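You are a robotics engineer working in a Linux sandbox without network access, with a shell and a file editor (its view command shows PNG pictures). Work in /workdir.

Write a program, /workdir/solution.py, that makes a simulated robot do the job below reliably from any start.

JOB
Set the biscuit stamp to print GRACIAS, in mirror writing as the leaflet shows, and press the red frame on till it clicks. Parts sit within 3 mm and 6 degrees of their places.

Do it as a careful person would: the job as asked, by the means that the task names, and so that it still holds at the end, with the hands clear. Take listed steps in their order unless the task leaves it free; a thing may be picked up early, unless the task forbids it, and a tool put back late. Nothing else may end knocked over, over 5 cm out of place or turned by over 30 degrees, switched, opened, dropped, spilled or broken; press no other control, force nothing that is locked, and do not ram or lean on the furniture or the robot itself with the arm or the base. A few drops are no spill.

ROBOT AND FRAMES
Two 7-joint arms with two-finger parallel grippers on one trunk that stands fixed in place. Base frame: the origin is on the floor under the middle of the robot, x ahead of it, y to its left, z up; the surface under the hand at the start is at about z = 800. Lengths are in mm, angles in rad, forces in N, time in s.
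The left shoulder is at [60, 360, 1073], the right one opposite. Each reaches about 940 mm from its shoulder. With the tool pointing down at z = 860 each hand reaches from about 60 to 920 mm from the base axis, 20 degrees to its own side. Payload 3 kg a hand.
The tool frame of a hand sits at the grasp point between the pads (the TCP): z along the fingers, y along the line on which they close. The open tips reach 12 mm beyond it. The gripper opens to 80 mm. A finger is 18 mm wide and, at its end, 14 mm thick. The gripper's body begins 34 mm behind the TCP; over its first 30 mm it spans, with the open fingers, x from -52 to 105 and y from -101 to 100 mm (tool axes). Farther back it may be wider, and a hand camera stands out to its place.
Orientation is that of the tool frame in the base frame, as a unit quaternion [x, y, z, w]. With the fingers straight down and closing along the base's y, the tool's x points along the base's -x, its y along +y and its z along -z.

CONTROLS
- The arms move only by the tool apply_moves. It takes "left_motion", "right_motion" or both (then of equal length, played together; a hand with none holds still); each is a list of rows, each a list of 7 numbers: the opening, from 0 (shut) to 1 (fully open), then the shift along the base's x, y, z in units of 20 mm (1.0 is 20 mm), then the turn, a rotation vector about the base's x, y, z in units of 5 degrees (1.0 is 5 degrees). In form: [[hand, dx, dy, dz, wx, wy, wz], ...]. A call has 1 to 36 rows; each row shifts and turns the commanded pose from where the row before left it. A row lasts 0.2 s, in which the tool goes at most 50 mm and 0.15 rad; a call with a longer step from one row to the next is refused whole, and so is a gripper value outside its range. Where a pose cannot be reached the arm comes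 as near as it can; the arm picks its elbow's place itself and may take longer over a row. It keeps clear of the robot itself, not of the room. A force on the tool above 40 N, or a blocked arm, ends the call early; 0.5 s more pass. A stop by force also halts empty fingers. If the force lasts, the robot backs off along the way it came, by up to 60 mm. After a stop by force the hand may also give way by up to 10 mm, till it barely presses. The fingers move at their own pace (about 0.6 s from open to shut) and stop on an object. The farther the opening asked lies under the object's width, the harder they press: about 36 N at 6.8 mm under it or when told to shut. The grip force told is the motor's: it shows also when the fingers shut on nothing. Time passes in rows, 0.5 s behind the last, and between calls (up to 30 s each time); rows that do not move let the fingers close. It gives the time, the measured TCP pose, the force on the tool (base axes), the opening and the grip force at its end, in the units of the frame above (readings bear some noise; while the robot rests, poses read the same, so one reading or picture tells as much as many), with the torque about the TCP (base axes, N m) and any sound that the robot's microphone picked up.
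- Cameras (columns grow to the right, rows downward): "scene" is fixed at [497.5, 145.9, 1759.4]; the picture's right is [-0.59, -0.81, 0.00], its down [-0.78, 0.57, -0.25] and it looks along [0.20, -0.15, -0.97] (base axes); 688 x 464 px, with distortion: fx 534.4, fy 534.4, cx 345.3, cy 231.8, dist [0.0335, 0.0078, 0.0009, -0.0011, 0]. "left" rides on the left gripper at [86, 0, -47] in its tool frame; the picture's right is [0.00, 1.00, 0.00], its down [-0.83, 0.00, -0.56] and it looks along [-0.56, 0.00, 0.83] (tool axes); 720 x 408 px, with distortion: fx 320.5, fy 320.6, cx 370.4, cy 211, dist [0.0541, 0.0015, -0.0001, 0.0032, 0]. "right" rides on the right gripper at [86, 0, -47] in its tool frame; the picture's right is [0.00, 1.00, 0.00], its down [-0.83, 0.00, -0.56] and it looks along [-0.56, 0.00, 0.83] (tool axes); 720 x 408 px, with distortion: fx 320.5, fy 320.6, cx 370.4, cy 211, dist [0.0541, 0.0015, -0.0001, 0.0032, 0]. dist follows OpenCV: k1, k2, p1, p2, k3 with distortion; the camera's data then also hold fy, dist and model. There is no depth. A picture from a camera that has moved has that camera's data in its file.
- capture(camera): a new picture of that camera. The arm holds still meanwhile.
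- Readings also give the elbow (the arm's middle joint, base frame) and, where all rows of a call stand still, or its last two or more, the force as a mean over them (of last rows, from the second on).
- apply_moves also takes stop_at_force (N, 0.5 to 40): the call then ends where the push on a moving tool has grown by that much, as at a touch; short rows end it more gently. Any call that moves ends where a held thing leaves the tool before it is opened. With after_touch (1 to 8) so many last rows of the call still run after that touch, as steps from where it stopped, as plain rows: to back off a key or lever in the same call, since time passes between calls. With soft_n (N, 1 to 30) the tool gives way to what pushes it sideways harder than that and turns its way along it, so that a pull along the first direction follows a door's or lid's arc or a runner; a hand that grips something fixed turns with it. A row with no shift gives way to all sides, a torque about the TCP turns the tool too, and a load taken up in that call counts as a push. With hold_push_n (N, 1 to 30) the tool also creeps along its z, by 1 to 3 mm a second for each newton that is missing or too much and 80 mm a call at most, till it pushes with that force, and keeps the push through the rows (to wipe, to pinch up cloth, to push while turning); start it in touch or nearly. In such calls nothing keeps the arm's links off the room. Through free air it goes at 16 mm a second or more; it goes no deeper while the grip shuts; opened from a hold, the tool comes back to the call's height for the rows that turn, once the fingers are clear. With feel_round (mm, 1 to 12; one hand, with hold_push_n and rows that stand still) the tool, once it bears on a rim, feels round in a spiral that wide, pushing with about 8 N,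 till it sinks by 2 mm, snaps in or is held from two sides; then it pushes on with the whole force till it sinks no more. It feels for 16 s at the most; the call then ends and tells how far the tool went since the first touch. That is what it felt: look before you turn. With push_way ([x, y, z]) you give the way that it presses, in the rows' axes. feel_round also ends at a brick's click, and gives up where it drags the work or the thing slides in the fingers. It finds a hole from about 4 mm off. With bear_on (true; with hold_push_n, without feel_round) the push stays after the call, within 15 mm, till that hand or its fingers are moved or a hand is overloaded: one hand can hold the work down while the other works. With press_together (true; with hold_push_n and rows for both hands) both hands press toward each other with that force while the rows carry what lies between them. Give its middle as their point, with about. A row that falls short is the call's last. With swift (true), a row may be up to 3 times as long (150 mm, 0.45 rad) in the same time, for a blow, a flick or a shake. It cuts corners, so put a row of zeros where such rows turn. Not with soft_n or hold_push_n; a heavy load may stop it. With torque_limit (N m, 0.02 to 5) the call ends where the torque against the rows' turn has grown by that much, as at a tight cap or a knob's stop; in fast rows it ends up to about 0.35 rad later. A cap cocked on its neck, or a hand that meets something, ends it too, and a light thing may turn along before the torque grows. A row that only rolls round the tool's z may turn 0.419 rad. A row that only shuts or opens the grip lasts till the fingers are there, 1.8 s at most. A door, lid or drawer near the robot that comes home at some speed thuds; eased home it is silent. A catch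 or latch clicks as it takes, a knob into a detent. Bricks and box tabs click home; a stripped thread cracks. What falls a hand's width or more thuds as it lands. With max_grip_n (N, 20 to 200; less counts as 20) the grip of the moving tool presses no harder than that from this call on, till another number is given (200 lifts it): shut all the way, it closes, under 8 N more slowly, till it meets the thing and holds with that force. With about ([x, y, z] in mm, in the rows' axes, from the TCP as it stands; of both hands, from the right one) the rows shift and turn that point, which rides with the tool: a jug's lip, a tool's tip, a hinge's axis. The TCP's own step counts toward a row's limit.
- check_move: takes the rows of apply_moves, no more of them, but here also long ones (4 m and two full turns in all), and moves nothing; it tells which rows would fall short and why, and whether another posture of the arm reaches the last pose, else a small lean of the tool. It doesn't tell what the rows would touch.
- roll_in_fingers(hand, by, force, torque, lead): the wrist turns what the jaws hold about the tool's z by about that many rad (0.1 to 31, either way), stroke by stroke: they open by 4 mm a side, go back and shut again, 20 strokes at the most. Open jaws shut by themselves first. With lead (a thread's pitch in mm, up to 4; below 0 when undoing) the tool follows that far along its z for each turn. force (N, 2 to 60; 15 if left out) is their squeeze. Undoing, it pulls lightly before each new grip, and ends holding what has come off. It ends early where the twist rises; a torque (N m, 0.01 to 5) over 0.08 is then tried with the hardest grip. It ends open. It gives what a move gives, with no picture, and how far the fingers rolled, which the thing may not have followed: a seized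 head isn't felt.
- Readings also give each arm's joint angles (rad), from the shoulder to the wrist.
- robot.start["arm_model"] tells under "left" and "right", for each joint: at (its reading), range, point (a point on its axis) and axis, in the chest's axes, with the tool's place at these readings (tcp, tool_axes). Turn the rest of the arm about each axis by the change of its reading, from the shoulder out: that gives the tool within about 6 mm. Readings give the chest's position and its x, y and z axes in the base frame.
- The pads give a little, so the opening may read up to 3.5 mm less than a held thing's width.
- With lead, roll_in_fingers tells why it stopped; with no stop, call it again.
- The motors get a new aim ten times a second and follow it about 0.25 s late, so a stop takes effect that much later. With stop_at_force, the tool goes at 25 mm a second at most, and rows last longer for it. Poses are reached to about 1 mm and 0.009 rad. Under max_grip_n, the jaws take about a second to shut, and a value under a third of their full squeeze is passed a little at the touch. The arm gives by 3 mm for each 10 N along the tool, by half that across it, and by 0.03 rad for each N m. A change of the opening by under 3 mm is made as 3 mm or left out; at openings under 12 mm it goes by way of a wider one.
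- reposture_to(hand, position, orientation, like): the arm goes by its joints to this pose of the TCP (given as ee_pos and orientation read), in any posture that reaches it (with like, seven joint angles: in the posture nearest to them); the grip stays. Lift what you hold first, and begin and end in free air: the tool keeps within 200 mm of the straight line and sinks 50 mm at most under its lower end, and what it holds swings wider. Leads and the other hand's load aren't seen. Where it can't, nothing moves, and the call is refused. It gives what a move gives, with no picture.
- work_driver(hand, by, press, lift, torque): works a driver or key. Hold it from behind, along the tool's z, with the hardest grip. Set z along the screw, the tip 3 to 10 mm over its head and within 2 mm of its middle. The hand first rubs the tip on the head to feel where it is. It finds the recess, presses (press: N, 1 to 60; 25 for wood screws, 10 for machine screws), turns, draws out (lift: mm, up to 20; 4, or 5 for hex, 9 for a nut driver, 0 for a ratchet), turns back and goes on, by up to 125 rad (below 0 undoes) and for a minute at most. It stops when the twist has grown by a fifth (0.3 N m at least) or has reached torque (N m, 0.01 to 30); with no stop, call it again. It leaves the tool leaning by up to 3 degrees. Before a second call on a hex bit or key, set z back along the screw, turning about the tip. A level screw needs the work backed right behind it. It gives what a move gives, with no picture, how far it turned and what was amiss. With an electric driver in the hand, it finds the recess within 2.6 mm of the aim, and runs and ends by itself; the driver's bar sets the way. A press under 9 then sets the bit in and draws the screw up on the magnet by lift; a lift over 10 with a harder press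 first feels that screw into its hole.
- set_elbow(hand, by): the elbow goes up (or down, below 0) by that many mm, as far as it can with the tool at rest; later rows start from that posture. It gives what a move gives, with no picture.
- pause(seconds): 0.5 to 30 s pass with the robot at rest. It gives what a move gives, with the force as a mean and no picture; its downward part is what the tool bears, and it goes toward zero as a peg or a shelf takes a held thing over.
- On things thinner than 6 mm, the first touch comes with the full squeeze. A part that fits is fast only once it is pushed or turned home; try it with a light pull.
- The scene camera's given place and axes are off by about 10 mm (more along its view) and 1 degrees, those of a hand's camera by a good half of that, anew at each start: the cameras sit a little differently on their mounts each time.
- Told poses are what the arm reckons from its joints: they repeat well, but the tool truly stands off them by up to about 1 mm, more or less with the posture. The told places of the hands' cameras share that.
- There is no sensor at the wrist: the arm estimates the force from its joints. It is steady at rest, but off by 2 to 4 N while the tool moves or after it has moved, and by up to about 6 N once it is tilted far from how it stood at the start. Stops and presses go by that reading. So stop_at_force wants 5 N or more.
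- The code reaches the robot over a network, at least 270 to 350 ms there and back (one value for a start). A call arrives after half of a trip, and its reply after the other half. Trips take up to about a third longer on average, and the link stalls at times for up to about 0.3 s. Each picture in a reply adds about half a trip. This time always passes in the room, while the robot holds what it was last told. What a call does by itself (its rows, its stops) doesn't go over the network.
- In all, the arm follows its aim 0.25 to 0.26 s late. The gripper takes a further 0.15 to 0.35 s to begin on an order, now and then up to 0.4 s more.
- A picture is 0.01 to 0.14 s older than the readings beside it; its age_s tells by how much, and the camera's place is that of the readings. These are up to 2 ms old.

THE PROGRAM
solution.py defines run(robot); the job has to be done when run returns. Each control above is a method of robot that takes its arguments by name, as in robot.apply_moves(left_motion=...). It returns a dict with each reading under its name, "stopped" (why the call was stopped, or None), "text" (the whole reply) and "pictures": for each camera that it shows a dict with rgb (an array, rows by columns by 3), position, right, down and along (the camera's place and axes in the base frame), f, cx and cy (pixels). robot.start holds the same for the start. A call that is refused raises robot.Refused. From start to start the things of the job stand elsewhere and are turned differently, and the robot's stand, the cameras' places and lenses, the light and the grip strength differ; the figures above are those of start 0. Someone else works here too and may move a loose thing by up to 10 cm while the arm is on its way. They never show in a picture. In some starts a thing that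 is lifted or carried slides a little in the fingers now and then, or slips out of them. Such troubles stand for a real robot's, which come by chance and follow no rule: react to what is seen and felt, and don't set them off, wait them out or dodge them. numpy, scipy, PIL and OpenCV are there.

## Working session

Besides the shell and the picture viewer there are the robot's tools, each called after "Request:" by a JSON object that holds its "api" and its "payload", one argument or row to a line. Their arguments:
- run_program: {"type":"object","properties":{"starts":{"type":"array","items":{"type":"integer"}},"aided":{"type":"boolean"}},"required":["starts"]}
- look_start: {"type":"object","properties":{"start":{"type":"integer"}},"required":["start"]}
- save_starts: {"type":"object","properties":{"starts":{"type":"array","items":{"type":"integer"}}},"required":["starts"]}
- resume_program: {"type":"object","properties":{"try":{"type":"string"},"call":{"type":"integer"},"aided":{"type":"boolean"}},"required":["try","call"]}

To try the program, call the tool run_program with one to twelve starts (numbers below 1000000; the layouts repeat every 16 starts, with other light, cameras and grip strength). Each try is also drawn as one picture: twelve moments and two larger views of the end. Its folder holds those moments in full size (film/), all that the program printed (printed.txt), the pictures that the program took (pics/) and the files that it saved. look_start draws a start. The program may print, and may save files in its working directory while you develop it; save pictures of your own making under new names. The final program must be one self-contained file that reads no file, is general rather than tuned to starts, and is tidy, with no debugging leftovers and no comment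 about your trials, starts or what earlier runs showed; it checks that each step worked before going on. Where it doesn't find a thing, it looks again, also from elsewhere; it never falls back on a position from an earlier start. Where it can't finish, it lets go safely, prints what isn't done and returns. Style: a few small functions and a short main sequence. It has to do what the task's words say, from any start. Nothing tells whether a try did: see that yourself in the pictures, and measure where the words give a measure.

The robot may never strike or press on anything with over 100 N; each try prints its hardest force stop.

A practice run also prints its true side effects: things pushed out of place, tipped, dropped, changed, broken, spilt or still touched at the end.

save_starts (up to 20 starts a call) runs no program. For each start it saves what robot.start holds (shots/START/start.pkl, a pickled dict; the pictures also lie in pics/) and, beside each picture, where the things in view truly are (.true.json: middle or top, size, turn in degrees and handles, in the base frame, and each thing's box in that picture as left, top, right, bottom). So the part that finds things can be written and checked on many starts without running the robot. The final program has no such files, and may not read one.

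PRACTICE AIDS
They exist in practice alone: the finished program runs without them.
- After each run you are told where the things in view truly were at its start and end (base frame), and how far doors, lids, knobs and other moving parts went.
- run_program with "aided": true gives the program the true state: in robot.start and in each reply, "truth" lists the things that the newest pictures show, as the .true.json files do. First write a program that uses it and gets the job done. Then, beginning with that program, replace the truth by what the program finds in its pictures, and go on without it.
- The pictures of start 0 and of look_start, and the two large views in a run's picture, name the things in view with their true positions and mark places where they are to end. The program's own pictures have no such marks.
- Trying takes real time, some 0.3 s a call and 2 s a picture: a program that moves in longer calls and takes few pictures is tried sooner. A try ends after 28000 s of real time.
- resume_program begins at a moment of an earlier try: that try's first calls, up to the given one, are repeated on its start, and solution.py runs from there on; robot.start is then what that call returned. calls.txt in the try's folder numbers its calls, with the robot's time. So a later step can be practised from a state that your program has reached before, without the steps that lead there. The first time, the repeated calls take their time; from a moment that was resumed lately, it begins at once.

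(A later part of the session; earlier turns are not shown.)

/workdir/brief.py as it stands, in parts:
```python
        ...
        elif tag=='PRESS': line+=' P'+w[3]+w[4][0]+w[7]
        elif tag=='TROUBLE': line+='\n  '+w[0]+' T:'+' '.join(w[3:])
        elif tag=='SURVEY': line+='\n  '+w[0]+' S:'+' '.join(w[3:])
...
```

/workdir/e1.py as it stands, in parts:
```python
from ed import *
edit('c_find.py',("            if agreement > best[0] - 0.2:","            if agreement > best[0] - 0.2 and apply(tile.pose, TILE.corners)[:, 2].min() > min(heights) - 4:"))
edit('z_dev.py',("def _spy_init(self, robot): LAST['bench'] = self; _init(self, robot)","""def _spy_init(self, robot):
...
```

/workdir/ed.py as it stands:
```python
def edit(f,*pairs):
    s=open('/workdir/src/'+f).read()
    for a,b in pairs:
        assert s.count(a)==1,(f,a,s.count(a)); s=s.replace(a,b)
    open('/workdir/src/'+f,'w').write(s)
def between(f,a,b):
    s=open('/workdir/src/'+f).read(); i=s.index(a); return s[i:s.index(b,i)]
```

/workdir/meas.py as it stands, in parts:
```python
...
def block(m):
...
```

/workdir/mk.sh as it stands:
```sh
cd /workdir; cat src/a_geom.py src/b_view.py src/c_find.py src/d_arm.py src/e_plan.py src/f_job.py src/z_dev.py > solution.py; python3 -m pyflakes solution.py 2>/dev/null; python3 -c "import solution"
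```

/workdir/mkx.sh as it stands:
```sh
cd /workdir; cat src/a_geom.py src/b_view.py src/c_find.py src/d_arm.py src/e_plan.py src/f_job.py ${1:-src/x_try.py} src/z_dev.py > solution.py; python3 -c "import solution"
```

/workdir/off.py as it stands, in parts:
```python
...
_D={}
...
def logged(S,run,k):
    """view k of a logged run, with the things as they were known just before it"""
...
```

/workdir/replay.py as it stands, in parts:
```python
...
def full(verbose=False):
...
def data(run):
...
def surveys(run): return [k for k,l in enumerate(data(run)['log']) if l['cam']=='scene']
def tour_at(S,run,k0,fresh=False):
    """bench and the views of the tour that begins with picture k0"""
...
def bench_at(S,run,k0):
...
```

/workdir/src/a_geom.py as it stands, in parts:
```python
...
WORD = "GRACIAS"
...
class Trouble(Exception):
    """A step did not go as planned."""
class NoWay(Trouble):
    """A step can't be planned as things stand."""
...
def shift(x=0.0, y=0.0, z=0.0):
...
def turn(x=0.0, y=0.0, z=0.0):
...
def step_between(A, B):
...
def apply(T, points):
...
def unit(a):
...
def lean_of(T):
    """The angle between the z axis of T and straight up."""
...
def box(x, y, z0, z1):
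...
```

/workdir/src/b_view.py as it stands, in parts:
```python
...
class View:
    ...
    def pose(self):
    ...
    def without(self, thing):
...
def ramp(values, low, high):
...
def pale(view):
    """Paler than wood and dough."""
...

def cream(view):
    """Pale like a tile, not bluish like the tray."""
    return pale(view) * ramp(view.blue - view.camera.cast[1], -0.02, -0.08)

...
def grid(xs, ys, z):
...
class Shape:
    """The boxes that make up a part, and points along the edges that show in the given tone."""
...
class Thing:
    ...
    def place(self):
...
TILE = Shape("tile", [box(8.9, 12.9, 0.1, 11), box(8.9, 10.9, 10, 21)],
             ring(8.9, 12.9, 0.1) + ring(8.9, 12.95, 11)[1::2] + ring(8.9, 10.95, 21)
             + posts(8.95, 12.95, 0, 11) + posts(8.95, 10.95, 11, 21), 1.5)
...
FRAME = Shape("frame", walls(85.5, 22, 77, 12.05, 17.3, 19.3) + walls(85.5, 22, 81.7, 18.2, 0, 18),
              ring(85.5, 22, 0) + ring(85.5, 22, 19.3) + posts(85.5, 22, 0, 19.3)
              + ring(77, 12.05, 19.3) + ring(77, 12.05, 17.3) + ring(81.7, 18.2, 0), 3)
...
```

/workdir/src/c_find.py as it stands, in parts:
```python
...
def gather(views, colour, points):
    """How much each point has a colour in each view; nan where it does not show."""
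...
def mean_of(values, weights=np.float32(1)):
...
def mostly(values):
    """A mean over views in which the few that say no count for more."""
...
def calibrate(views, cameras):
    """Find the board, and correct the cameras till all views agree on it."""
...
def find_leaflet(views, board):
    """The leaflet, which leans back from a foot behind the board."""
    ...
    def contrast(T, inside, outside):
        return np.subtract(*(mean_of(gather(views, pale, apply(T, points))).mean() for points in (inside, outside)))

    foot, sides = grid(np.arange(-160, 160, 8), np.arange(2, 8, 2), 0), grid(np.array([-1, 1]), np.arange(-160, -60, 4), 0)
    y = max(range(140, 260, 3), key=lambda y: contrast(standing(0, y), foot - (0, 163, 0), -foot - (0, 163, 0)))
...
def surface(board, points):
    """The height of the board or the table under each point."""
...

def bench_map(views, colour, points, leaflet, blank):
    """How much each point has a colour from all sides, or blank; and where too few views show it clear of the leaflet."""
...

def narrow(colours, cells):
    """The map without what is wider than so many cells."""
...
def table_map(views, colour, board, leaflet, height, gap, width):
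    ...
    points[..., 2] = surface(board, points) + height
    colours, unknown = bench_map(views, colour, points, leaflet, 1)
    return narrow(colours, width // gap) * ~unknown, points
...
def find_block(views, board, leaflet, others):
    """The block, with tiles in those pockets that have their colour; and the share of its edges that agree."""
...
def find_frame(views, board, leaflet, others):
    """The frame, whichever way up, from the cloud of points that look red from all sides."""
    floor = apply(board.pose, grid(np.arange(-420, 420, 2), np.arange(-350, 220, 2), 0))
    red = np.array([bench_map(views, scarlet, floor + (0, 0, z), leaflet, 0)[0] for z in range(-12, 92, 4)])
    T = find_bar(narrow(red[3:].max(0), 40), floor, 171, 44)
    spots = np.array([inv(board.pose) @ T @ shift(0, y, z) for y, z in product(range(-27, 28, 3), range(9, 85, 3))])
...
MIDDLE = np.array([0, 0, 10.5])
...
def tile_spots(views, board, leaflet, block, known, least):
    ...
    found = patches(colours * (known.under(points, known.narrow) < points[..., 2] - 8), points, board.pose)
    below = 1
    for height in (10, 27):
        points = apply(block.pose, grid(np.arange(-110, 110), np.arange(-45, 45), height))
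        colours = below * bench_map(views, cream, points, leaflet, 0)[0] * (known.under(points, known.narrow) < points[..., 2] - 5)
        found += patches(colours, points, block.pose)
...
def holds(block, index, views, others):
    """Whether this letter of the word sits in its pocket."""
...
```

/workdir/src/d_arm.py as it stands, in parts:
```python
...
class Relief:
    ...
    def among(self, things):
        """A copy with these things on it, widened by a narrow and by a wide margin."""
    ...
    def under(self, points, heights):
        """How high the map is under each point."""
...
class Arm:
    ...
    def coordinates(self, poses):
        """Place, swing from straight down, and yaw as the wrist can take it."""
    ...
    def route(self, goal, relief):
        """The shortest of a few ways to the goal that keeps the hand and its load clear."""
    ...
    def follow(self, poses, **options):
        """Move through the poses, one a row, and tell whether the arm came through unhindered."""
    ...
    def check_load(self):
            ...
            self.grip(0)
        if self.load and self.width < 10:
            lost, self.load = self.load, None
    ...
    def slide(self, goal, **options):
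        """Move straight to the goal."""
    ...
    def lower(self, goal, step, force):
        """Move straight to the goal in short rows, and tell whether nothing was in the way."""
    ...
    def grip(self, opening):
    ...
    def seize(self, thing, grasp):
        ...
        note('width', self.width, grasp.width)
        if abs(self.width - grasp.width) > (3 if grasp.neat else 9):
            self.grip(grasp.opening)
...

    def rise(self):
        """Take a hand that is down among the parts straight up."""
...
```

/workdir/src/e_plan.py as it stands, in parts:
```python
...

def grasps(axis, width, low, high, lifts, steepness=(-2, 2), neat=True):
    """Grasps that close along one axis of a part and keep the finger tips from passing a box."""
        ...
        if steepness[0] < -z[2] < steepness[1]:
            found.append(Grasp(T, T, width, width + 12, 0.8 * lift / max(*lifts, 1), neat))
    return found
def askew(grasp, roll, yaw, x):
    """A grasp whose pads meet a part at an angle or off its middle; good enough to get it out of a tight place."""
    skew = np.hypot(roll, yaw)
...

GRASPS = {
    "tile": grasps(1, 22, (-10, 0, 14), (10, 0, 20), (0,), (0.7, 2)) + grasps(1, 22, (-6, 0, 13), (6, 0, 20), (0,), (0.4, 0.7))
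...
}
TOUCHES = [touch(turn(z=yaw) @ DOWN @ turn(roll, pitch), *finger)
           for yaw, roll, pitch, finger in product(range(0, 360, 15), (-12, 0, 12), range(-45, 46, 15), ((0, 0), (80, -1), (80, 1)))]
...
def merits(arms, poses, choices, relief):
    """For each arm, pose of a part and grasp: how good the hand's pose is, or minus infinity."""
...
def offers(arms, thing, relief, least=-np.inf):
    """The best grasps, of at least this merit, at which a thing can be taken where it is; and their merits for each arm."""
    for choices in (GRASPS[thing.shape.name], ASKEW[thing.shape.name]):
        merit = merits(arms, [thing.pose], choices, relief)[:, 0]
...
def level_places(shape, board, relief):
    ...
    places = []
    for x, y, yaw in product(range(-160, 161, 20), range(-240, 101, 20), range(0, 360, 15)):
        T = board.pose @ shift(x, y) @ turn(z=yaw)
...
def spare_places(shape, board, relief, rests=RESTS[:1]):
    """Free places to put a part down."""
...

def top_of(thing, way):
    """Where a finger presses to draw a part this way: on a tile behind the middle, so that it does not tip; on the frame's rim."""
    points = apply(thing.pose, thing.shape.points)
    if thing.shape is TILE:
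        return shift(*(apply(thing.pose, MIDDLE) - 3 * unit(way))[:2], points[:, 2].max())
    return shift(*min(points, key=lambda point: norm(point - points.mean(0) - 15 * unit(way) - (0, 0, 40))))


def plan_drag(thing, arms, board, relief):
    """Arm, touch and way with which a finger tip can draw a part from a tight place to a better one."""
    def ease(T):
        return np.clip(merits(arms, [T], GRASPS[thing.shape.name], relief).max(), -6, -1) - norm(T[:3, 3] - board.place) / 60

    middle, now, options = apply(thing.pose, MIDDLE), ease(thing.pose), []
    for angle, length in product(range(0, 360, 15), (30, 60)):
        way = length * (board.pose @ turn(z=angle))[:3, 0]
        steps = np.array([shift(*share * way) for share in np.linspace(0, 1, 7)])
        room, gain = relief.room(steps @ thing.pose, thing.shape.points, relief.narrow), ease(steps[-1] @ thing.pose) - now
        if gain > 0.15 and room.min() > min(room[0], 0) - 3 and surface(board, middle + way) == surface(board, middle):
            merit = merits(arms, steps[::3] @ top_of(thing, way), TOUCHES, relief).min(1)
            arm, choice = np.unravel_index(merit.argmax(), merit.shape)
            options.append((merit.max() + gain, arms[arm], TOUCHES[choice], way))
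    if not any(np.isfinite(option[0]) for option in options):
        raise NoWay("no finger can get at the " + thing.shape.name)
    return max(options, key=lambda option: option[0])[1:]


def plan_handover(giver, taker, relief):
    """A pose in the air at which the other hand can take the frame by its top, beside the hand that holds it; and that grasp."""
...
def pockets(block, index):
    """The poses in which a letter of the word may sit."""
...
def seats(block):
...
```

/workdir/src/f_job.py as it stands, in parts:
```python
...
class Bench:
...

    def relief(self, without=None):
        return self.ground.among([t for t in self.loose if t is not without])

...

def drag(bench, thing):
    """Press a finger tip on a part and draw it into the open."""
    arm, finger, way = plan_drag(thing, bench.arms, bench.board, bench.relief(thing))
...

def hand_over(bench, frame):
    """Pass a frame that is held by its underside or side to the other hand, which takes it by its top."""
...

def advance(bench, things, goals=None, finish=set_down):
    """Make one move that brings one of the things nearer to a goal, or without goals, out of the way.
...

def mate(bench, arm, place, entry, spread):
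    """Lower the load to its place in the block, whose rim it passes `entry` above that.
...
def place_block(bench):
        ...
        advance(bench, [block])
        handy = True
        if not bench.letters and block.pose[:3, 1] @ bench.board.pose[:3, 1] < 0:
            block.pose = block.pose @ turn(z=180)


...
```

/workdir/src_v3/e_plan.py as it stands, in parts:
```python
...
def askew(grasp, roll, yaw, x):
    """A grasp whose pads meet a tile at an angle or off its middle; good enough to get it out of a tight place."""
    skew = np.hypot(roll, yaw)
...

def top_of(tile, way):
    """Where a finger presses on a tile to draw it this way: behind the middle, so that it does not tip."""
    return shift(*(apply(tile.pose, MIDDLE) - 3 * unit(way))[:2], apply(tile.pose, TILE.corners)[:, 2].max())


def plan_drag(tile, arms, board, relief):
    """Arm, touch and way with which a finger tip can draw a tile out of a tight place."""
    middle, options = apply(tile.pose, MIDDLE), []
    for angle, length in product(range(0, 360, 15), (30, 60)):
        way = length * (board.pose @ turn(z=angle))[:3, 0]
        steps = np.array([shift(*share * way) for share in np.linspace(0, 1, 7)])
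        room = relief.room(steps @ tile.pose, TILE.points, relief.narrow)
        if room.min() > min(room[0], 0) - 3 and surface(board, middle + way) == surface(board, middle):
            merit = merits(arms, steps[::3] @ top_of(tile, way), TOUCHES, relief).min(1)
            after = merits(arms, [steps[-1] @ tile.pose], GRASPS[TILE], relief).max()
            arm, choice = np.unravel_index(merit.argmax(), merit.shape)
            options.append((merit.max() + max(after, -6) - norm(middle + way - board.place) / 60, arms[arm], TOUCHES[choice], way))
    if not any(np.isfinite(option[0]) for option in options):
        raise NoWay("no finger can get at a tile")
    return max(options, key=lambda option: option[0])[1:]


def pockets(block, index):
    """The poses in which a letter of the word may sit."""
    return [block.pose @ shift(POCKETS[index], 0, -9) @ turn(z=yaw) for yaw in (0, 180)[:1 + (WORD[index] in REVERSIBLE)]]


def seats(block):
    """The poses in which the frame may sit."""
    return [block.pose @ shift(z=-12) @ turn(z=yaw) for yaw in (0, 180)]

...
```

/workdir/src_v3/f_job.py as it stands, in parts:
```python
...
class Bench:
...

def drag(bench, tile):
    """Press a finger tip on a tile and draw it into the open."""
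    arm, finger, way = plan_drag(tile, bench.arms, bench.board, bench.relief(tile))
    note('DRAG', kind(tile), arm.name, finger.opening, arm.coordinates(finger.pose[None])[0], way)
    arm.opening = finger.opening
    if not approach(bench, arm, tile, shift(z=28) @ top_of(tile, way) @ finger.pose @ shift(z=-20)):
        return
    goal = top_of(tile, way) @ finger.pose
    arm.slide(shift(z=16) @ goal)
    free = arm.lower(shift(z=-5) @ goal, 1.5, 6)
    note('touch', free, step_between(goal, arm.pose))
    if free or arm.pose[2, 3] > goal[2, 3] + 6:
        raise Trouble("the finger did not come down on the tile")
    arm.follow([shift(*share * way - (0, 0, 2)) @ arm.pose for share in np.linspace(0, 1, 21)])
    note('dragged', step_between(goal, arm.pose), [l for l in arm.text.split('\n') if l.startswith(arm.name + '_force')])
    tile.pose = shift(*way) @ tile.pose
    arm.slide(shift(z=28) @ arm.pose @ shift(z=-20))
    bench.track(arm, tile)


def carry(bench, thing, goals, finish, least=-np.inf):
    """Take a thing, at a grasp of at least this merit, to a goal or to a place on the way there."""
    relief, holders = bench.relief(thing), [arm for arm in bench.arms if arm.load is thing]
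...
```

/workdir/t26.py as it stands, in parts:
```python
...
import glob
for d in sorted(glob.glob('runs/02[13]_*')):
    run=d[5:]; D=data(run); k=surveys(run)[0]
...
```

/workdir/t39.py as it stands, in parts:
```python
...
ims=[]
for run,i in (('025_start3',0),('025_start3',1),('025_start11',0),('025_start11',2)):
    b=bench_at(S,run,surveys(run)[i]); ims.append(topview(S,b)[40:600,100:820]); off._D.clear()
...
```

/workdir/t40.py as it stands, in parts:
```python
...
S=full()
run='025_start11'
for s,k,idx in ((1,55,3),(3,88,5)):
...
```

```bash
cd /workdir && export OMP_NUM_THREADS=1 OPENBLAS_NUM_THREADS=1; python3 - <<'E'
from ed import edit, between
edit('c_find.py',
('''    red = np.array([bench_map(views, scarlet, floor + (0, 0, z), leaflet, 0)[0] for z in range(-12, 92, 4)])
''','''    layers = (floor + (0, 0, z) for z in range(-12, 92, 4))
    red = np.array([mostly(gather(views, scarlet, layer)) * (apply(inv(leaflet.pose), layer)[..., 2] > 4) for layer in layers])
'''))
E
cat > t41.py <<'E'
# frame finder on logged surveys: run[:i,j..] ...
from replay import *
import sys,glob
S=full()
for a in sys.argv[1:]:
    run,_,sel=a.partition(':'); ks=surveys(run); print(run,end=' ')
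    for i in ([int(x) for x in sel.split(',')] if sel else range(len(ks))):
        k=ks[i]
        if k+11>len(data(run)['log']): continue
        b=tour_at(S,run,k); V=b.views; C=[b.scene]+[a.camera for a in b.arms]
        board=S.calibrate(V,C); lf=S.find_leaflet(V,board); bl,ag=S.find_block(V,board,lf,[board,lf])
        fr,fa=S.find_frame(V,board,lf,[board,lf,bl])
        tf=[t for t in b.truth if 'frame' in t['name']]
        E=(S.apply(fr.pose,(0,0,9.7))-tf[0]['centre']).round() if tf else None; bad=E is None or abs(E).max()>2 or abs(S.lean_of(fr.pose)-tf[0]["tilt"])>3
        print(("\n  %d F %.2f %s %.1f/%s\n"%(i,fa,E,S.lean_of(fr.pose),tf and tf[0]["tilt"])) if bad else "%.2f"%fa,end=" ",flush=True)
    print(); off._D.clear()
E
(python3 t41.py 025_start1:5,6,7,8,9,10,11,12,13 025_start4:5,6,7,8,9 > o0.txt &  python3 t41.py 025_start2:4,5,6,7,8,9,10,11,12,13 025_start4:10,11,12,13 > o1.txt; wait); cat o0.txt o1.txt
```

```text
025_start1 
  5 F 0.49 [20.  0. -8.] 51.9/161
 0.76 
  7 F 0.30 [9. 1. 1.] 140.3/161
 0.76 
  9 F 0.44 [36.  1.  5.] 178.6/161
 0.73 
  11 F 0.43 [36.  1.  5.] 178.8/161
 0.78 0.79 
025_start4 0.71 
  6 F 0.40 [-16.   3.  25.] 90.0/158
 0.68 0.65 0.65 
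025_start2 0.67 0.78 0.72 0.72 0.76 0.73 0.70 0.76 0.72 0.71 
025_start4 0.62 0.65 0.72 
  13 F 0.35 [-10.   1.  27.] 85.2/161
 
```

```bash
cd /workdir && export OMP_NUM_THREADS=1 OPENBLAS_NUM_THREADS=1; cat > t42.py <<'E'
from replay import *
import sys,glob
S=full(); ims=[]
for a in sys.argv[1:]:
    run,i=a.split(':'); b=tour_at(S,run,surveys(run)[int(i)]); V=b.views; C=[b.scene]+[a.camera for a in b.arms]
    board=S.calibrate(V,C); lf=S.find_leaflet(V,board)
    floor=S.apply(board.pose,S.grid(np.arange(-200,200,2),np.arange(90,220,2),0))
    red=np.array([S.mostly(S.gather(V,S.scarlet,floor+(0,0,z)))*(S.apply(S.inv(lf.pose),floor+(0,0,z))[...,2]>4) for z in range(-12,92,4)])
    tf=[t for t in b.truth if 'frame' in t['name']][0]; c=S.apply(S.inv(board.pose),tf['centre']); print(a,c,(S.inv(board.pose)@lf.pose@S.shift(0,-163))[:3,3])
    top=red[3:].max(0).T[::-1]; i0=int((c[0]+200)/2); side=cv2.resize(red[:,i0-30:i0+30].mean(1)[::-1],(65,52),interpolation=0)
    im=np.zeros((65,270),np.float32); im[:,:200]=top; im[:52,203:268]=side
    ims.append(cv2.resize(np.uint8(im*255),None,fx=3,fy=3,interpolation=0)); off._D.clear()
cv2.imwrite('v/a.png',np.concatenate([np.concatenate(ims[i:i+2],1) for i in range(0,len(ims),2)]))
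E
rm -f v/a.png; python3 t42.py 025_start1:{5,6,7,9} 025_start4:{6,7,13} 025_start2:4
```

```text
025_start1:5 [  7.19 154.88   5.54] [-12.62 140.57  -9.02]
025_start1:6 [  7.2  154.77   5.5 ] [ -6.02 178.2   -8.96]
025_start1:7 [  7.07 155.02   5.32] [ -8.65 162.09  -9.12]
025_start1:9 [  7.69 155.06   5.03] [-10.91 140.79  -8.98]
025_start4:6 [ 51.02 152.93   5.74] [-18.52 140.51  -9.  ]
025_start4:7 [ 51.03 152.81   5.56] [ -4.01 183.87  -9.02]
025_start4:13 [ 24.17 156.78   4.8 ] [-18.19 140.06  -9.  ]
025_start2:4 [ -1.62 150.29   5.68] [ -7.18 168.05  -8.91]
```

View /workdir/v/a.png

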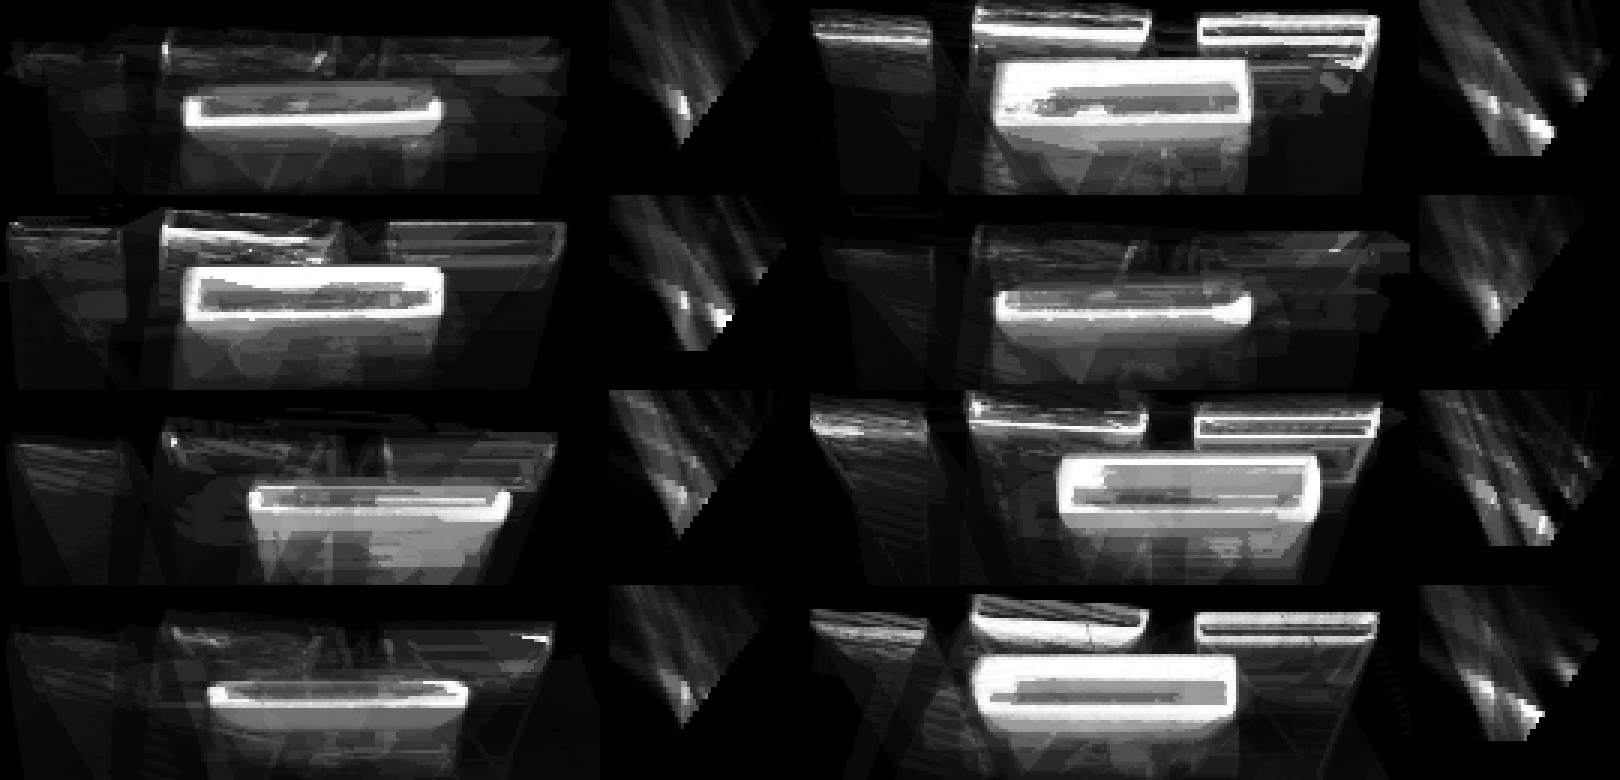

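```bash
cd /workdir && export OMP_NUM_THREADS=1 OPENBLAS_NUM_THREADS=1; cat > t43.py <<'E'
from replay import *
import sys,glob,os
S=full()
if not os.path.exists('lf_cases.pkl'):
    cases=[]
    for run,sel in [('025_start1',(0,5,6,7,9,11)),('025_start4',(0,5,6,7,13)),('025_start2',(0,4,6,8)),('025_start3',(0,1)),('025_start11',(0,5))]+[(r[5:],(0,)) for r in sorted(glob.glob('runs/02[13]_*'))]:
        for i in sel: cases.append((run,i))
    pickle.dump(cases,open('lf_cases.pkl','wb'))
last=None
for run,i in pickle.load(open('lf_cases.pkl','rb'))[int(sys.argv[1])::2]:
    if run!=last: off._D.clear(); last=run
    b=tour_at(S,run,surveys(run)[i]); V=b.views; C=[b.scene]+[a.camera for a in b.arms]
    board=S.calibrate(V,C); lf=S.find_leaflet(V,board)
    tf=[t for t in b.truth if 'leaflet' in t['name']]
    if not tf: print(run[1:],i,'-',end='; '); continue
    e=(lf.place-tf[-1]['centre'])@board.pose[:3,:3]; yaw=(np.degrees(np.arctan2(lf.pose[1,0],lf.pose[0,0]))-tf[-1]['yaw']+90)%180-90
    print('%s:%d %.0f %.0f %.1f'%(run[1:].replace('_start','/'),i,e[0],e[1],yaw),end='; ',flush=True)
E
(python3 t43.py 0 > o0.txt; python3 t43.py 1 > o1.txt); cat o0.txt o1.txt; echo
python3 - <<'E'
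from ed import edit, between
edit('b_view.py',('''def cream(view):''','''def paper(view):
    return np.nan_to_num(pale(view))


def cream(view):'''))
edit('c_find.py',("mean_of(gather(views, pale, apply(T, points))).mean() for points in (inside, outside)","mean_of(gather(views, paper, apply(T, points))).mean() for points in (inside, outside)"),
("grid(np.arange(-160, 160, 8), np.arange(2, 8, 2), 0)","grid(np.arange(-200, 200, 8), np.arange(2, 8, 2), 0)"))
E
(python3 t43.py 0 > o0.txt & python3 t43.py 1 > o1.txt; wait); cat o0.txt o1.txt
```

```text
25/1:0 -2 3 0.2; 25/1:6 4 7 -1.4; 25/1:9 -3 -31 -0.8; 25/4:0 2 2 0.1; 25/4:6 -8 -28 -0.0; 25/4:13 -6 -33 -0.2; 25/2:4 1 2 0.5; 25/2:8 4 15 0.3; 25/3:1 1 3 0.3; 25/11:5 2 3 0.2; 21/10:0 2 3 -0.1; 21/12:0 4 3 -0.2; 21/2:0 -0 3 0.4; 21/7:0 -2 3 0.7; 23/0:0 2 3 0.2; 23/13:0 3 3 -0.0; 23/3:0 2 3 0.4; 23/5:0 3 2 -0.3; 23/9:0 2 2 -0.1; 25/1:5 -4 -31 -0.8; 25/1:7 0 -10 -0.9; 25/1:11 -3 -30 -0.7; 25/4:5 1 1 -0.3; 25/4:7 7 15 -0.1; 25/2:0 0 2 0.5; 25/2:6 -0 3 0.5; 25/3:0 2 3 0.4; 25/11:0 -2 3 0.0; 21/1:0 -1 3 0.1; 21/11:0 -2 3 0.0; 21/15:0 4 2 0.1; 21/6:0 -2 3 0.1; 21/8:0 1 2 -0.0; 23/12:0 3 3 -0.2; 23/14:0 2 2 -0.1; 23/4:0 1 2 0.1; 23/6:0 3 3 0.1; 
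25/1:0 -2 3 0.2; 25/1:6 -1 2 -0.6; 25/1:9 -0 1 -0.4; 25/4:0 2 2 0.1; 25/4:6 3 1 -0.2; 25/4:13 4 2 0.2; 25/2:4 1 2 0.5; 25/2:8 0 3 0.4; 25/3:1 1 3 0.3; 25/11:5 2 3 0.2; 21/10:0 2 3 -0.1; 21/12:0 4 3 -0.2; 21/2:0 -0 3 0.4; 21/7:0 -2 3 0.7; 23/0:0 2 3 0.2; 23/13:0 3 3 -0.0; 23/3:0 2 3 0.4; 23/5:0 3 2 -0.3; 23/9:0 2 2 -0.1; 25/1:5 0 3 -0.1; 25/1:7 1 2 -0.8; 25/1:11 0 4 -0.1; 25/4:5 1 1 -0.3; 25/4:7 2 1 -0.3; 25/2:0 0 2 0.5; 25/2:6 -0 3 0.5; 25/3:0 2 3 0.4; 25/11:0 -2 3 0.0; 21/1:0 -1 3 0.1; 21/11:0 -2 3 0.0; 21/15:0 4 2 0.1; 21/6:0 -2 3 0.1; 21/8:0 1 2 -0.0; 23/12:0 3 3 -0.2; 23/14:0 2 2 -0.1; 23/4:0 1 2 0.1; 23/6:0 3 3 0.1; 
```

```bash
cd /workdir && export OMP_NUM_THREADS=1 OPENBLAS_NUM_THREADS=1; python3 - <<'E'
from ed import edit, between
f='e_plan.py'
edit(f,(between(f,'GRASPS = {','TOUCHES = '),'''def frame_grasps():
    """Across the frame from above or below, on a long wall, or on an end wall. Only its middle will do for pressing it on."""
    found = grasps(1, 44, (-12, 0, 5), (12, 0, 19), (0, 4, 9), (0.8, 2)) + grasps(1, 44, (-12, 0, 0), (12, 0, 14), (0, 4, 8), (-2, -0.8))
    for end in (-1, 1):
        across = grasps(1, 44, (55 * end - 12, 0, 5), (55 * end + 12, 0, 19), (0, 4, 9), (0.8, 2))
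        side = [g for g in grasps(2, 19.3, (55 * end - 9, -10, 10), (55 * end + 9, 10, 10), (17,)) if abs(g.pose[1, 2]) > 0.9]
        wall = (grasps(0, 8.5, (81.2 * end, -11, 8), (81.2 * end, 11, 19), (0,), (0.9, 2))
                + grasps(0, 3.8, (83.6 * end, -12, 0), (83.6 * end, 12, 14), (0,), (-2, -0.7)))
        found += [g._replace(neat=False, cost=g.cost + (g.width < 10)) for g in across + side + wall]
    return found


GRASPS = {
    "tile": grasps(1, 22, (-10, 0, 14), (10, 0, 20), (0,), (0.7, 2)) + grasps(1, 22, (-6, 0, 13), (6, 0, 20), (0,), (0.4, 0.7))
    + grasps(1, 26, (-5, 0, 1), (5, 0, 21), (0, 5), (-2, 0.4))
    + grasps(0, 18, (0, -7, 6), (0, 7, 17), (0, 4, 8)) + grasps(2, 23.5, (-5, -7, 11.7), (5, 7, 11.7), (0, 5)),
    "block": grasps(1, 56, (-12, 0, -30), (12, 0, -12), (0, 7), (0.8, 2)),
    "frame": frame_grasps(),
}
ASKEW = [askew(*choice) for choice in product(GRASPS["tile"], (-22, -11, 0, 11, 22), (-30, -15, 0, 15, 30), (-3, 0, 3))]
'''),
("def grasps(axis, width, low, high, lifts, steepness=(-2, 2), neat=True):","def grasps(axis, width, low, high, lifts, steepness=(-2, 2)):"),
("0.8 * lift / max(*lifts, 1), neat))","0.8 * lift / max(*lifts, 1), True))"),
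("    for choices in (GRASPS[thing.shape.name], ASKEW[thing.shape.name]):",'''    for choices in [GRASPS[thing.shape.name]] + [ASKEW] * (thing.shape is TILE):'''),
("A grasp whose pads meet a part at an angle","A grasp whose pads meet a tile at an angle"),
("    for x, y, yaw in product(range(-160, 161, 20), range(-240, 101, 20), range(0, 360, 15)):",
 "    for x, y, yaw in product(range(-160, 161, 20), range(-240, 101, 20), range(-90, 270 if shape is FRAME else 91, 15)):"),
(between(f,'def top_of(','def plan_handover'),'''def top_of(tile, way):
    """Where a finger presses on a tile to draw it this way: behind the middle, so that it does not tip."""
    return shift(*(apply(tile.pose, MIDDLE) - 3 * unit(way))[:2], apply(tile.pose, TILE.corners)[:, 2].max())


def ease(arms, thing, relief):
    """The merit of the best grasp on a thing, as far as it makes a difference."""
    return np.clip(merits(arms, [thing.pose], GRASPS[thing.shape.name], relief).max(), -6, -1)


def plan_drag(tile, arms, board, relief):
    """Arm, touch and way with which a finger tip can draw a tile from a tight place to a better one."""
    def worth(T):
        return ease(arms, Thing(TILE, T), relief) - norm(T[:3, 3] - board.place) / 60

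    middle, now, options = apply(tile.pose, MIDDLE), worth(tile.pose), []
    for angle, length in product(range(0, 360, 15), (30, 60)):
        way = length * (board.pose @ turn(z=angle))[:3, 0]
        steps = np.array([shift(*share * way) for share in np.linspace(0, 1, 7)])
        room, gain = relief.room(steps @ tile.pose, TILE.points, relief.narrow), worth(steps[-1] @ tile.pose) - now
        if gain > 0.15 and room.min() > min(room[0], 0) - 3 and surface(board, middle + way) == surface(board, middle):
            merit = merits(arms, steps[::3] @ top_of(tile, way), TOUCHES, relief).min(1)
            arm, choice = np.unravel_index(merit.argmax(), merit.shape)
            options.append((merit.max() + gain, arms[arm], TOUCHES[choice], way))
    if not any(np.isfinite(option[0]) for option in options):
        raise NoWay("no finger can get at the tile")
    return max(options, key=lambda option: option[0])[1:]


'''))
f='f_job.py'
edit(f,(between(f,'def drag(','def hand_over('),'''def drag(bench, tile):
    """Press a finger tip on a tile and draw it into the open."""
    arm, finger, way = plan_drag(tile, bench.arms, bench.board, bench.relief(tile))
    note('DRAG', kind(tile), arm.name, finger.opening, arm.coordinates(finger.pose[None])[0], way)
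    arm.opening = finger.opening
    if not approach(bench, arm, tile, shift(z=28) @ top_of(tile, way) @ finger.pose @ shift(z=-20)):
        return
    goal = top_of(tile, way) @ finger.pose
    arm.slide(shift(z=16) @ goal)
    free = arm.lower(shift(z=-5) @ goal, 1.5, 6)
    note('touch', free, step_between(goal, arm.pose))
    if free or arm.pose[2, 3] > goal[2, 3] + 6:
        raise Trouble("the finger did not come down on the tile")
    arm.follow([shift(*share * way - (0, 0, 2)) @ arm.pose for share in np.linspace(0, 1, 21)])
    note('dragged', step_between(goal, arm.pose), [l for l in arm.text.split('\\n') if l.startswith(arm.name + '_force')])
    tile.pose = shift(*way) @ tile.pose
    arm.slide(shift(z=28) @ arm.pose @ shift(z=-20))
    bench.track(arm, tile)


'''),
(between(f,'def advance(','def mate('),'''def make_room(bench, thing):
    """Move a part of the stamp away that keeps the hands from a thing."""
    now, zone = ease(bench.arms, thing, bench.relief(thing)), Thing(Shape("zone", [box(100, 100, 0, 40)]), shift(*thing.place))
    parts = [t for t in bench.loose if t is not thing and t.letter in (None, *WORD)]
    for part in sorted(parts, key=lambda t: t is bench.block):
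        with suppress(NoWay):
            if ease(bench.arms, thing, bench.relief(thing, part)) > now + 1:
                note('ROOM', kind(part), 'for', kind(thing))
                return carry(bench, part, spare_places(part.shape, bench.board, bench.relief(part).among([zone])), set_down)
    raise NoWay("nothing can be moved out of the way")


def advance(bench, things, goals=None, finish=set_down):
    """Make one move that brings one of the things nearer to a goal, or without goals, out of the way.

    A secure grasp is best. Where there is none, a tile is drawn into the open or room is made, if that can be done.
    """
    moves = [(carry, t, goals, finish, -4) for t in things] + [(drag, t) for t in things if t in bench.tiles()]
    moves += [(make_room, t) for t in things if t in bench.loose] + [(carry, t, goals, finish) for t in things]
    for move, *arguments in moves:
        with suppress(NoWay):
            return move(bench, *arguments)
    raise NoWay("no hand can get at a part")


'''),
('''    def relief(self, without=None):
        return self.ground.among([t for t in self.loose if t is not without])''','''    def relief(self, *without):
        return self.ground.among([t for t in self.loose if t not in without])'''),
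('''        handy = True
        if not bench.letters and block.pose[:3, 1] @ bench.board.pose[:3, 1] < 0:
            block.pose = block.pose @ turn(z=180)
''','''        handy = True
'''))
f='d_arm.py'
edit(f,(between(f,'        if abs(self.width - grasp.width) >','    def rise('),'''        if abs(self.width - grasp.width) > (3 if grasp.neat else min(9, 0.6 * grasp.width)):
            self.grip(grasp.opening)
            raise Trouble("the fingers did not get hold of the " + thing.shape.name)
        x, _, z = apply(inv(self.pose) @ thing.pose, grasp.squared[:3, 3])
        self.load, self.grasp, self.hold = thing, grasp, shift(x, 0, z) @ inv(grasp.squared)

'''),("self.width < 10:","self.width < 0.4 * self.grasp.width:"))
edit('../brief.py',("        elif tag=='TROUBLE'","        elif tag in('ROOM','HANDOVER','CLOSER'): line+='\\n  '+w[0]+' '+' '.join(w[2:7])\n        elif tag=='TROUBLE'"))
E
sh mk.sh; cat > t44.py <<'E'
# offline: survey, then first decision for the wanted thing:  run:i:thing
from replay import *
import sys
S=full(True); say=S.note
class Stop(Exception): pass
for a in sys.argv[1:]:
    run,i,what=a.split(':'); S.note=lambda *a:None; b=bench_at(S,run,surveys(run)[int(i)]); S.note=say; off._D.clear()
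    t=b.frame if what=='frame' else [t for t in b.tiles() if (t.letter or '?')==what][0]
    print('==',a,'ease %.1f / without block %.1f'%(S.ease(b.arms,t,b.relief(t)),S.ease(b.arms,t,b.relief(t,b.block))))
    def take(bench,arm,thing,grasp):
        T=thing.pose@grasp.pose; print(' take',S.kind(thing),arm.name,grasp[2:],'lean %.0f'%(180-S.lean_of(T)),grasp.pose[:3,3])
        bench.loose.remove(thing); arm.load,arm.grasp,arm.hold,arm.width,arm.opening=thing,grasp,S.inv(grasp.squared),grasp.width,0; arm.pose=S.shift(z=45)@T
    def set_down(bench,arm,place):
        thing=arm.load; arm.route(S.shift(z=30)@place@S.inv(arm.hold),bench.relief()); thing.pose=place; bench.loose.append(thing); arm.load=None
        print(' down',S.step_between(np.eye(4),S.inv(b.board.pose)@place))
    def hand_over(bench,frame):
        giver,taker=sorted(bench.arms,key=lambda arm:arm.load is not frame); pose,g=S.plan_handover(giver,taker,bench.relief()); giver.route(pose@S.inv(giver.hold),bench.relief()); print(' handover',pose[:3,3]); raise Stop
    def drag(bench,tile): raise S.NoWay
    def fin(*a): raise Stop
    S.take,S.set_down,S.hand_over,S.drag=take,set_down,hand_over,drag
    try:
        for _ in range(4): S.advance(b,[t],S.seats(b.block) if what=='frame' else S.pockets(b.block,1),fin)
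    except Stop: pass
    except S.Trouble as e: print(e)
E
(python3 t44.py 025_start1:5:frame 025_start2:4:frame 025_start3:1:? > o0.txt 2>&1 & python3 t44.py 025_start4:6:frame 025_start11:6:frame 024_start9:0:frame > o1.txt 2>&1; wait); cat o0.txt o1.txt
```

```text
== 025_start1:5:frame ease -6.0 / without block -1.2
ROOM block for frame
PLAN block right (56 68 0.00 True) 10.13 10.06 True
 take block right (56, 68, 0.0, True) lean 10 [ -0.37   0.   -16.62]
 down [-40.04 -39.99  38.96   0.    -0.    15.  ]
 take frame right (3.8, 15.8, 1.0, False) lean 10 [83.6   1.79 -0.89]
 handover [650.   0. 980.]
== 025_start2:4:frame ease -6.0 / without block -1.8
ROOM block for frame
PLAN block right (56 68 0.00 True) 0.39 0.12 True
 take block right (56, 68, 0.0, True) lean 0 [ -0.   0. -18.]
 down [-100.02  -59.92   39.07    0.      0.     30.  ]
 take frame right (3.8, 15.8, 1.0, False) lean 15 [83.6   2.61 -0.98]
 handover [ 600.    0. 1060.]
== 025_start3:1:? ease -6.0 / without block -1.8
ROOM block for tile ?
PLAN block right (56 68 0.00 True) 0.15 0.10 True
 take block right (56, 68, 0.0, True) lean 0 [ -0.   0. -18.]
 down [-59.97 -19.94  39.08  -0.     0.    -0.  ]
PLAN tile ? right (26 38 0.00 True) 10.00 10.00 False
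 take tile ? right (26, 38, 0.0, True) lean 10 [-8.38  0.   10.67]
 down [ -70.13 -180.02    3.87 -147.4     0.24  103.3 ]
PLAN tile ? left (26 38 0.00 True) 10.00 10.00 False
 take tile ? left (26, 38, 0.0, True) lean 10 [-9.89  0.    7.21]
 down [-75.03 -91.44  15.74 108.63  62.55 -76.2 ]
PLAN tile ? left (26 38 0.00 True) 10.00 10.00 False
 take tile ? left (26, 38, 0.0, True) lean 10 [-9.89  0.    7.21]
 down [-75.03 -91.44  15.74 108.63  62.55 -76.2 ]
== 025_start4:6:frame ease -1.2 / without block -1.2
 take frame right (3.8, 15.8, 1.0, False) lean 7 [83.6   1.79 -0.89]
 handover [ 650.    0. 1020.]
== 025_start11:6:frame ease -6.0 / without block -1.0
ROOM block for frame
no hand can get at a part
Traceback (most recent call last):
  File "/workdir/t44.py", line 7, in <module>
    run,i,what=a.split(':'); S.note=lambda *a:None; b=bench_at(S,run,surveys(run)[int(i)]); S.note=say; off._D.clear()
                                                      ~~~~~~~~^^^^^^^^^^^^^^^^^^^^^^^^^^^^
  File "/workdir/replay.py", line 36, in bench_at
    b=tour_at(S,run,k0); b.survey(); return b
                         ~~~~~~~~^^
  File "f_job.py", line 84, in survey
S.Trouble: the frame is not to be seen
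```

```bash
cd /workdir && export OMP_NUM_THREADS=1 OPENBLAS_NUM_THREADS=1; python3 - <<'E'
from ed import edit, between
f='c_find.py'
edit(f,(between(f,'def bench_map(','def narrow('),'''def colour_map(views, colour, points, blank=0):
    """How much each point has a colour from all sides, or blank; and where too few views show it to tell."""
    shown = gather(views, colour, points)
    unknown = np.isfinite(shown).sum(0) < 2
    return np.where(unknown, blank, mostly(shown)).astype(np.float32), unknown


'''),
("bench_map(views, colour, points, leaflet, 1)","colour_map([view.without(leaflet) for view in views], colour, points, 1)"),
("bench_map(views, cream, points, leaflet, 0)[0] * (known.under(points, known.narrow) < points[..., 2] - 5)","colour_map(views, cream, points)[0] * (known.under(points, known.narrow) < points[..., 2] - 5)"),
("    below = 1\n","    below, views = 1, [view.without(leaflet) for view in views]\n"),
("mostly(gather(views, scarlet, layer)) * (","colour_map(views, scarlet, layer)[0] * ("))
f='e_plan.py'
edit(f,(between(f,'def top_of(','def ease('),'''def top_of(thing, way):
    """Where a finger presses to draw a part this way: on a tile behind the middle, so that it does not tip; on the frame's rim."""
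    points = apply(thing.pose, thing.shape.points)
    if thing.shape is TILE:
        return shift(*(apply(thing.pose, MIDDLE) - 3 * unit(way))[:2], points[:, 2].max())
    return shift(*points[norm(points - points.mean(0) - 15 * unit(way) - (0, 0, 40), axis=1).argmin()])


'''),(between(f,'def plan_drag(','def plan_handover('),'''def plan_drag(thing, arms, board, relief):
    """Arm, touch and way with which a finger tip can draw a part from a tight place to a better one."""
    def worth(T):
        return ease(arms, Thing(thing.shape, T), relief) - norm(T[:3, 3] - board.place) / 60

    middle, now, options = apply(thing.pose, MIDDLE), worth(thing.pose), []
    for angle, length in product(range(0, 360, 15), (30, 60)):
        way = length * (board.pose @ turn(z=angle))[:3, 0]
        steps = np.array([shift(*share * way) for share in np.linspace(0, 1, 7)])
        room, gain = relief.room(steps @ thing.pose, thing.shape.points, relief.narrow), worth(steps[-1] @ thing.pose) - now
        if gain > 0.15 and room.min() > min(room[0], 0) - 3 and surface(board, middle + way) == surface(board, middle):
            merit = merits(arms, steps[::3] @ top_of(thing, way), TOUCHES, relief).min(1)
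            arm, choice = np.unravel_index(merit.argmax(), merit.shape)
            options.append((merit.max() + gain, arms[arm], TOUCHES[choice], way))
    if not any(np.isfinite(option[0]) for option in options):
        raise NoWay("no finger can get at the " + thing.shape.name)
    return max(options, key=lambda option: option[0])[1:]


'''))
f='f_job.py'
old=between(f,'def drag(','def hand_over(')
new=old.replace('on a tile and','on a part and').replace('"the finger did not come down on the tile"','"the finger did not come down on the " + THING.shape.name').replace('tile','thing').replace('THING','thing')
edit(f,(old,new),(between(f,'    A secure grasp is best.','    for move, *arguments'),'''    A secure grasp is best. Where there is none, the thing is drawn into the open or room is made, if that can be done.
    """
    helps = (drag, make_room) if things and things[0].shape is TILE else (make_room, drag)
    moves = [(carry, t, goals, finish, -4) for t in things]
    moves += [(move, t) for move, t in product(helps, things) if t in bench.loose and t is not bench.block]
    moves += [(carry, t, goals, finish) for t in things]
'''))
E
sh mk.sh; sed -i 's/    def drag(bench,tile): raise S.NoWay/    def drag(bench,t):\n        if t.shape is S.TILE: raise S.NoWay\n        arm,f,way=S.plan_drag(t,bench.arms,bench.board,bench.relief(t)); t.pose=S.shift(*way)@t.pose; print(" drag",way)/' t44.py
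python3 t44.py 025_start11:6:frame 024_start9:0:frame > o1.txt 2>&1 & python3 t41.py 025_start1:5,7,9,11 025_start4:6,13 025_start2:4,8 025_start11:0,5,6 > o0.txt; wait; cat o0.txt o1.txt
```

```text
025_start1 0.79 0.72 0.79 0.81 
025_start4 
  6 F 0.47 [-4. -0.  0.] 157.3/158
 0.70 
025_start2 0.67 0.76 
025_start11 0.76 0.83 0.72 
== 025_start11:6:frame ease -6.0 / without block -1.0
ROOM block for frame
 drag [-0.04 30.   -0.05]
 take frame left (19.3, 31.3, 0.8, False) lean 0 [ 55. -19.  10.]
 handover [600.   0. 980.]
Traceback (most recent call last):
  File "/workdir/t44.py", line 7, in <module>
    run,i,what=a.split(':'); S.note=lambda *a:None; b=bench_at(S,run,surveys(run)[int(i)]); S.note=say; off._D.clear()
                                                      ~~~~~~~~^^^^^^^^^^^^^^^^^^^^^^^^^^^^
  File "/workdir/replay.py", line 36, in bench_at
    b=tour_at(S,run,k0); b.survey(); return b
                         ~~~~~~~~^^
  File "f_job.py", line 84, in survey
S.Trouble: the frame is not to be seen
```

```bash
cd /workdir && export OMP_NUM_THREADS=1 OPENBLAS_NUM_THREADS=1; (python3 t41.py $(for r in runs/021_start{1,2,6,7,8,10,11,12,15}; do echo ${r#runs/}:0; done) > o0.txt & python3 t41.py $(for r in runs/023_start{0,3,4,5,6,9,12,13,14}; do echo ${r#runs/}:0; done) > o1.txt; wait); cat o0.txt o1.txt | tr '\n' ' '; grep -E "^(49|5[0-9]|6[0-9]|7[0-3])/" runs/025_start11/notes.txt | cut -c1-150; tail -4 runs/025_start2/notes.txt | cut -c1-150; rm -f v/a.png; python3 t16.py 025_start2:193 025_start11:19 025_start11:21 025_start11:22
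```

```text
021_start1 0.78  021_start2 0.68  021_start6 0.74  021_start7 0.73  021_start8 0.81  021_start10 0.80  021_start11 0.79  021_start12 0.84  021_start15 0.68  023_start0 0.83  023_start3 0.72  023_start4 0.73  023_start5 0.76  023_start6 0.74  023_start9 0.74  023_start12 0.84  023_start13 0.78  023_start14 0.71  49/16 161s track block 0.76 [-0.1 -0.9 -0.0 0.1 -0.1 -0.0] 0.24
49/16 161s DRAG tile ? left 0 [-4.8 2.8 13.9 7.5 13.0 -30.0] [26.0 -15.0 -0.1]
52/17 172s track tile ? 0.84 [-0.0 -0.4 -0.0 -0.0 0.0 -0.1] 90.01
54/17 179s touch False [0.9 0.1 0.4 -0.2 0.2 -0.0]
55/17 185s dragged [26.3 -15.0 0.2 -0.1 0.0 -0.2] (left_force: [-1.2, 0.9, 3.7])
57/18 187s track tile ? 0.79 [-0.1 -0.0 -0.0 -0.0 0.0 0.1] 90.04
57/18 187s PLAN tile ? left (18 30 0.80 True) 10.04 10.00 False
59/19 196s track tile ? 0.71 [-0.8 0.0 0.0 0.0 0.0 -0.2] 90.02
59/19 196s PLAN tile G left (18 30 0.80 True) 10.02 10.00 False
61/20 201s track tile G 0.70 [-0.3 -0.3 0.0 0.0 0.0 0.5] 90.01
63/20 207s at True [-0.3 0.2 -0.4 -0.2 -0.1 0.1]
64/20 209s width 17.40 18
67/20 218s down True [-0.3 -0.1 0.4 -0.0 -0.1 0.1]
70/21 222s track tile G 0.45 [-0.6 -3.9 0.0 0.0 0.0 0.3] 89.99
70/21 222s PLAN tile G right (18 30 0.40 True) 39.99 30.00 False
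73/22 232s track tile G 0.34 [-0.1 0.7 0.0 0.0 0.0 -2.3] 89.99
73/22 232s TROUBLE the tile is not where it was
560/192 1837s SURVEY PUE (0 1 2 3 4 5 6)
560/192 1837s reach [-0.3 -0.3 -0.3 -0.3 -0.3 -0.3 -0.5]
563/193 1873s track block 0.72 [0.1 -0.3 0.0 0.0 0.1 0.0] 0.26
563/193 1873s TROUBLE the word is not whole
```

View /workdir/v/a.png

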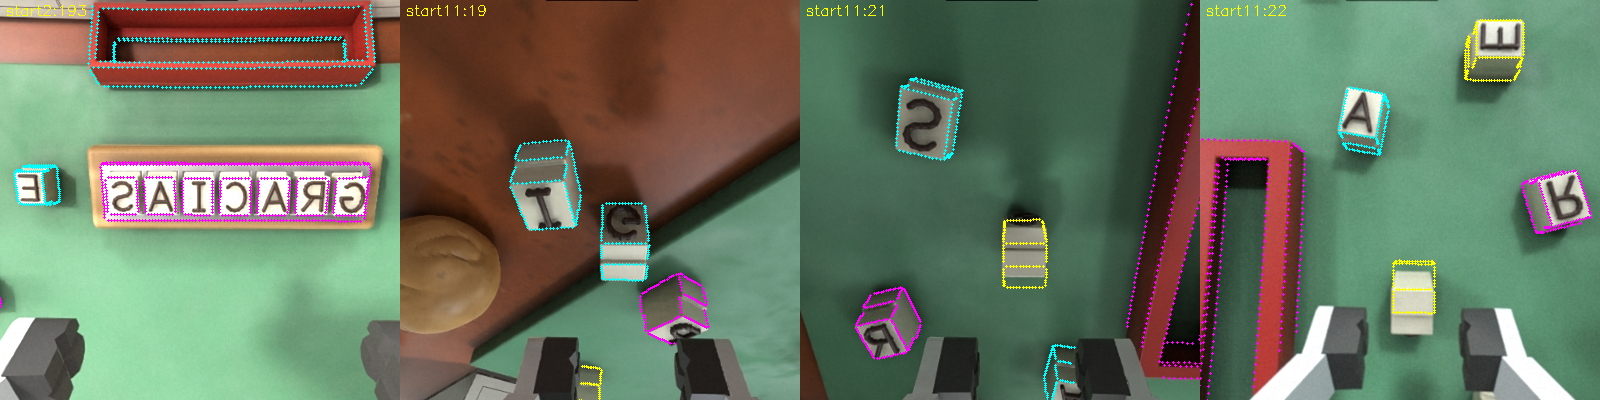

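```bash
cd /workdir && export OMP_NUM_THREADS=1 OPENBLAS_NUM_THREADS=1; python3 - <<'E'
from ed import edit, between
edit('b_view.py',('''    """Pale like a tile, not bluish like the tray."""
    return pale(view) * ramp(view.blue - view.camera.cast[1], -0.02, -0.08)''','''    """Pale like a tile, not bluish like the tray; or too bright to tell."""
    return np.maximum(pale(view) * ramp(view.blue - view.camera.cast[1], -0.02, -0.08), ramp(view.image[..., 1], 235, 250))'''))
E
cat > t45.py <<'E'
from replay import *
S=full(True)
v,arm,things,fx=logged(S,'025_start2',193); bl=[t for t in things if t.shape.name=='block'][0]
print([S.holds(bl,i,[v],[]) for i in range(7)],[round(float(S.mean_of(S.gather([v],S.cream,S.apply(S.pockets(bl,i)[0],S.FACE))).mean()),2) for i in range(7)])
E
python3 t45.py; python3 t41.py 024_start9 023_start9:1,2,3
```

```text
[np.True_, np.True_, np.True_, np.True_, np.True_, np.True_, np.True_] [0.93, 0.88, 0.87, 0.84, 0.82, 0.85, 0.88]
024_start9 
  0 F 0.37 [213.   5.   1.] 107.4/180
 0.88 
  2 F 0.39 [212.   3.   4.] 81.6/180
 
  3 F 0.68 [235.   2.  -0.] 30.8/180
 
  4 F 0.67 [235.   1.   1.] 30.7/180
 0.89 
023_start9 0.71 0.90 0.90 
```

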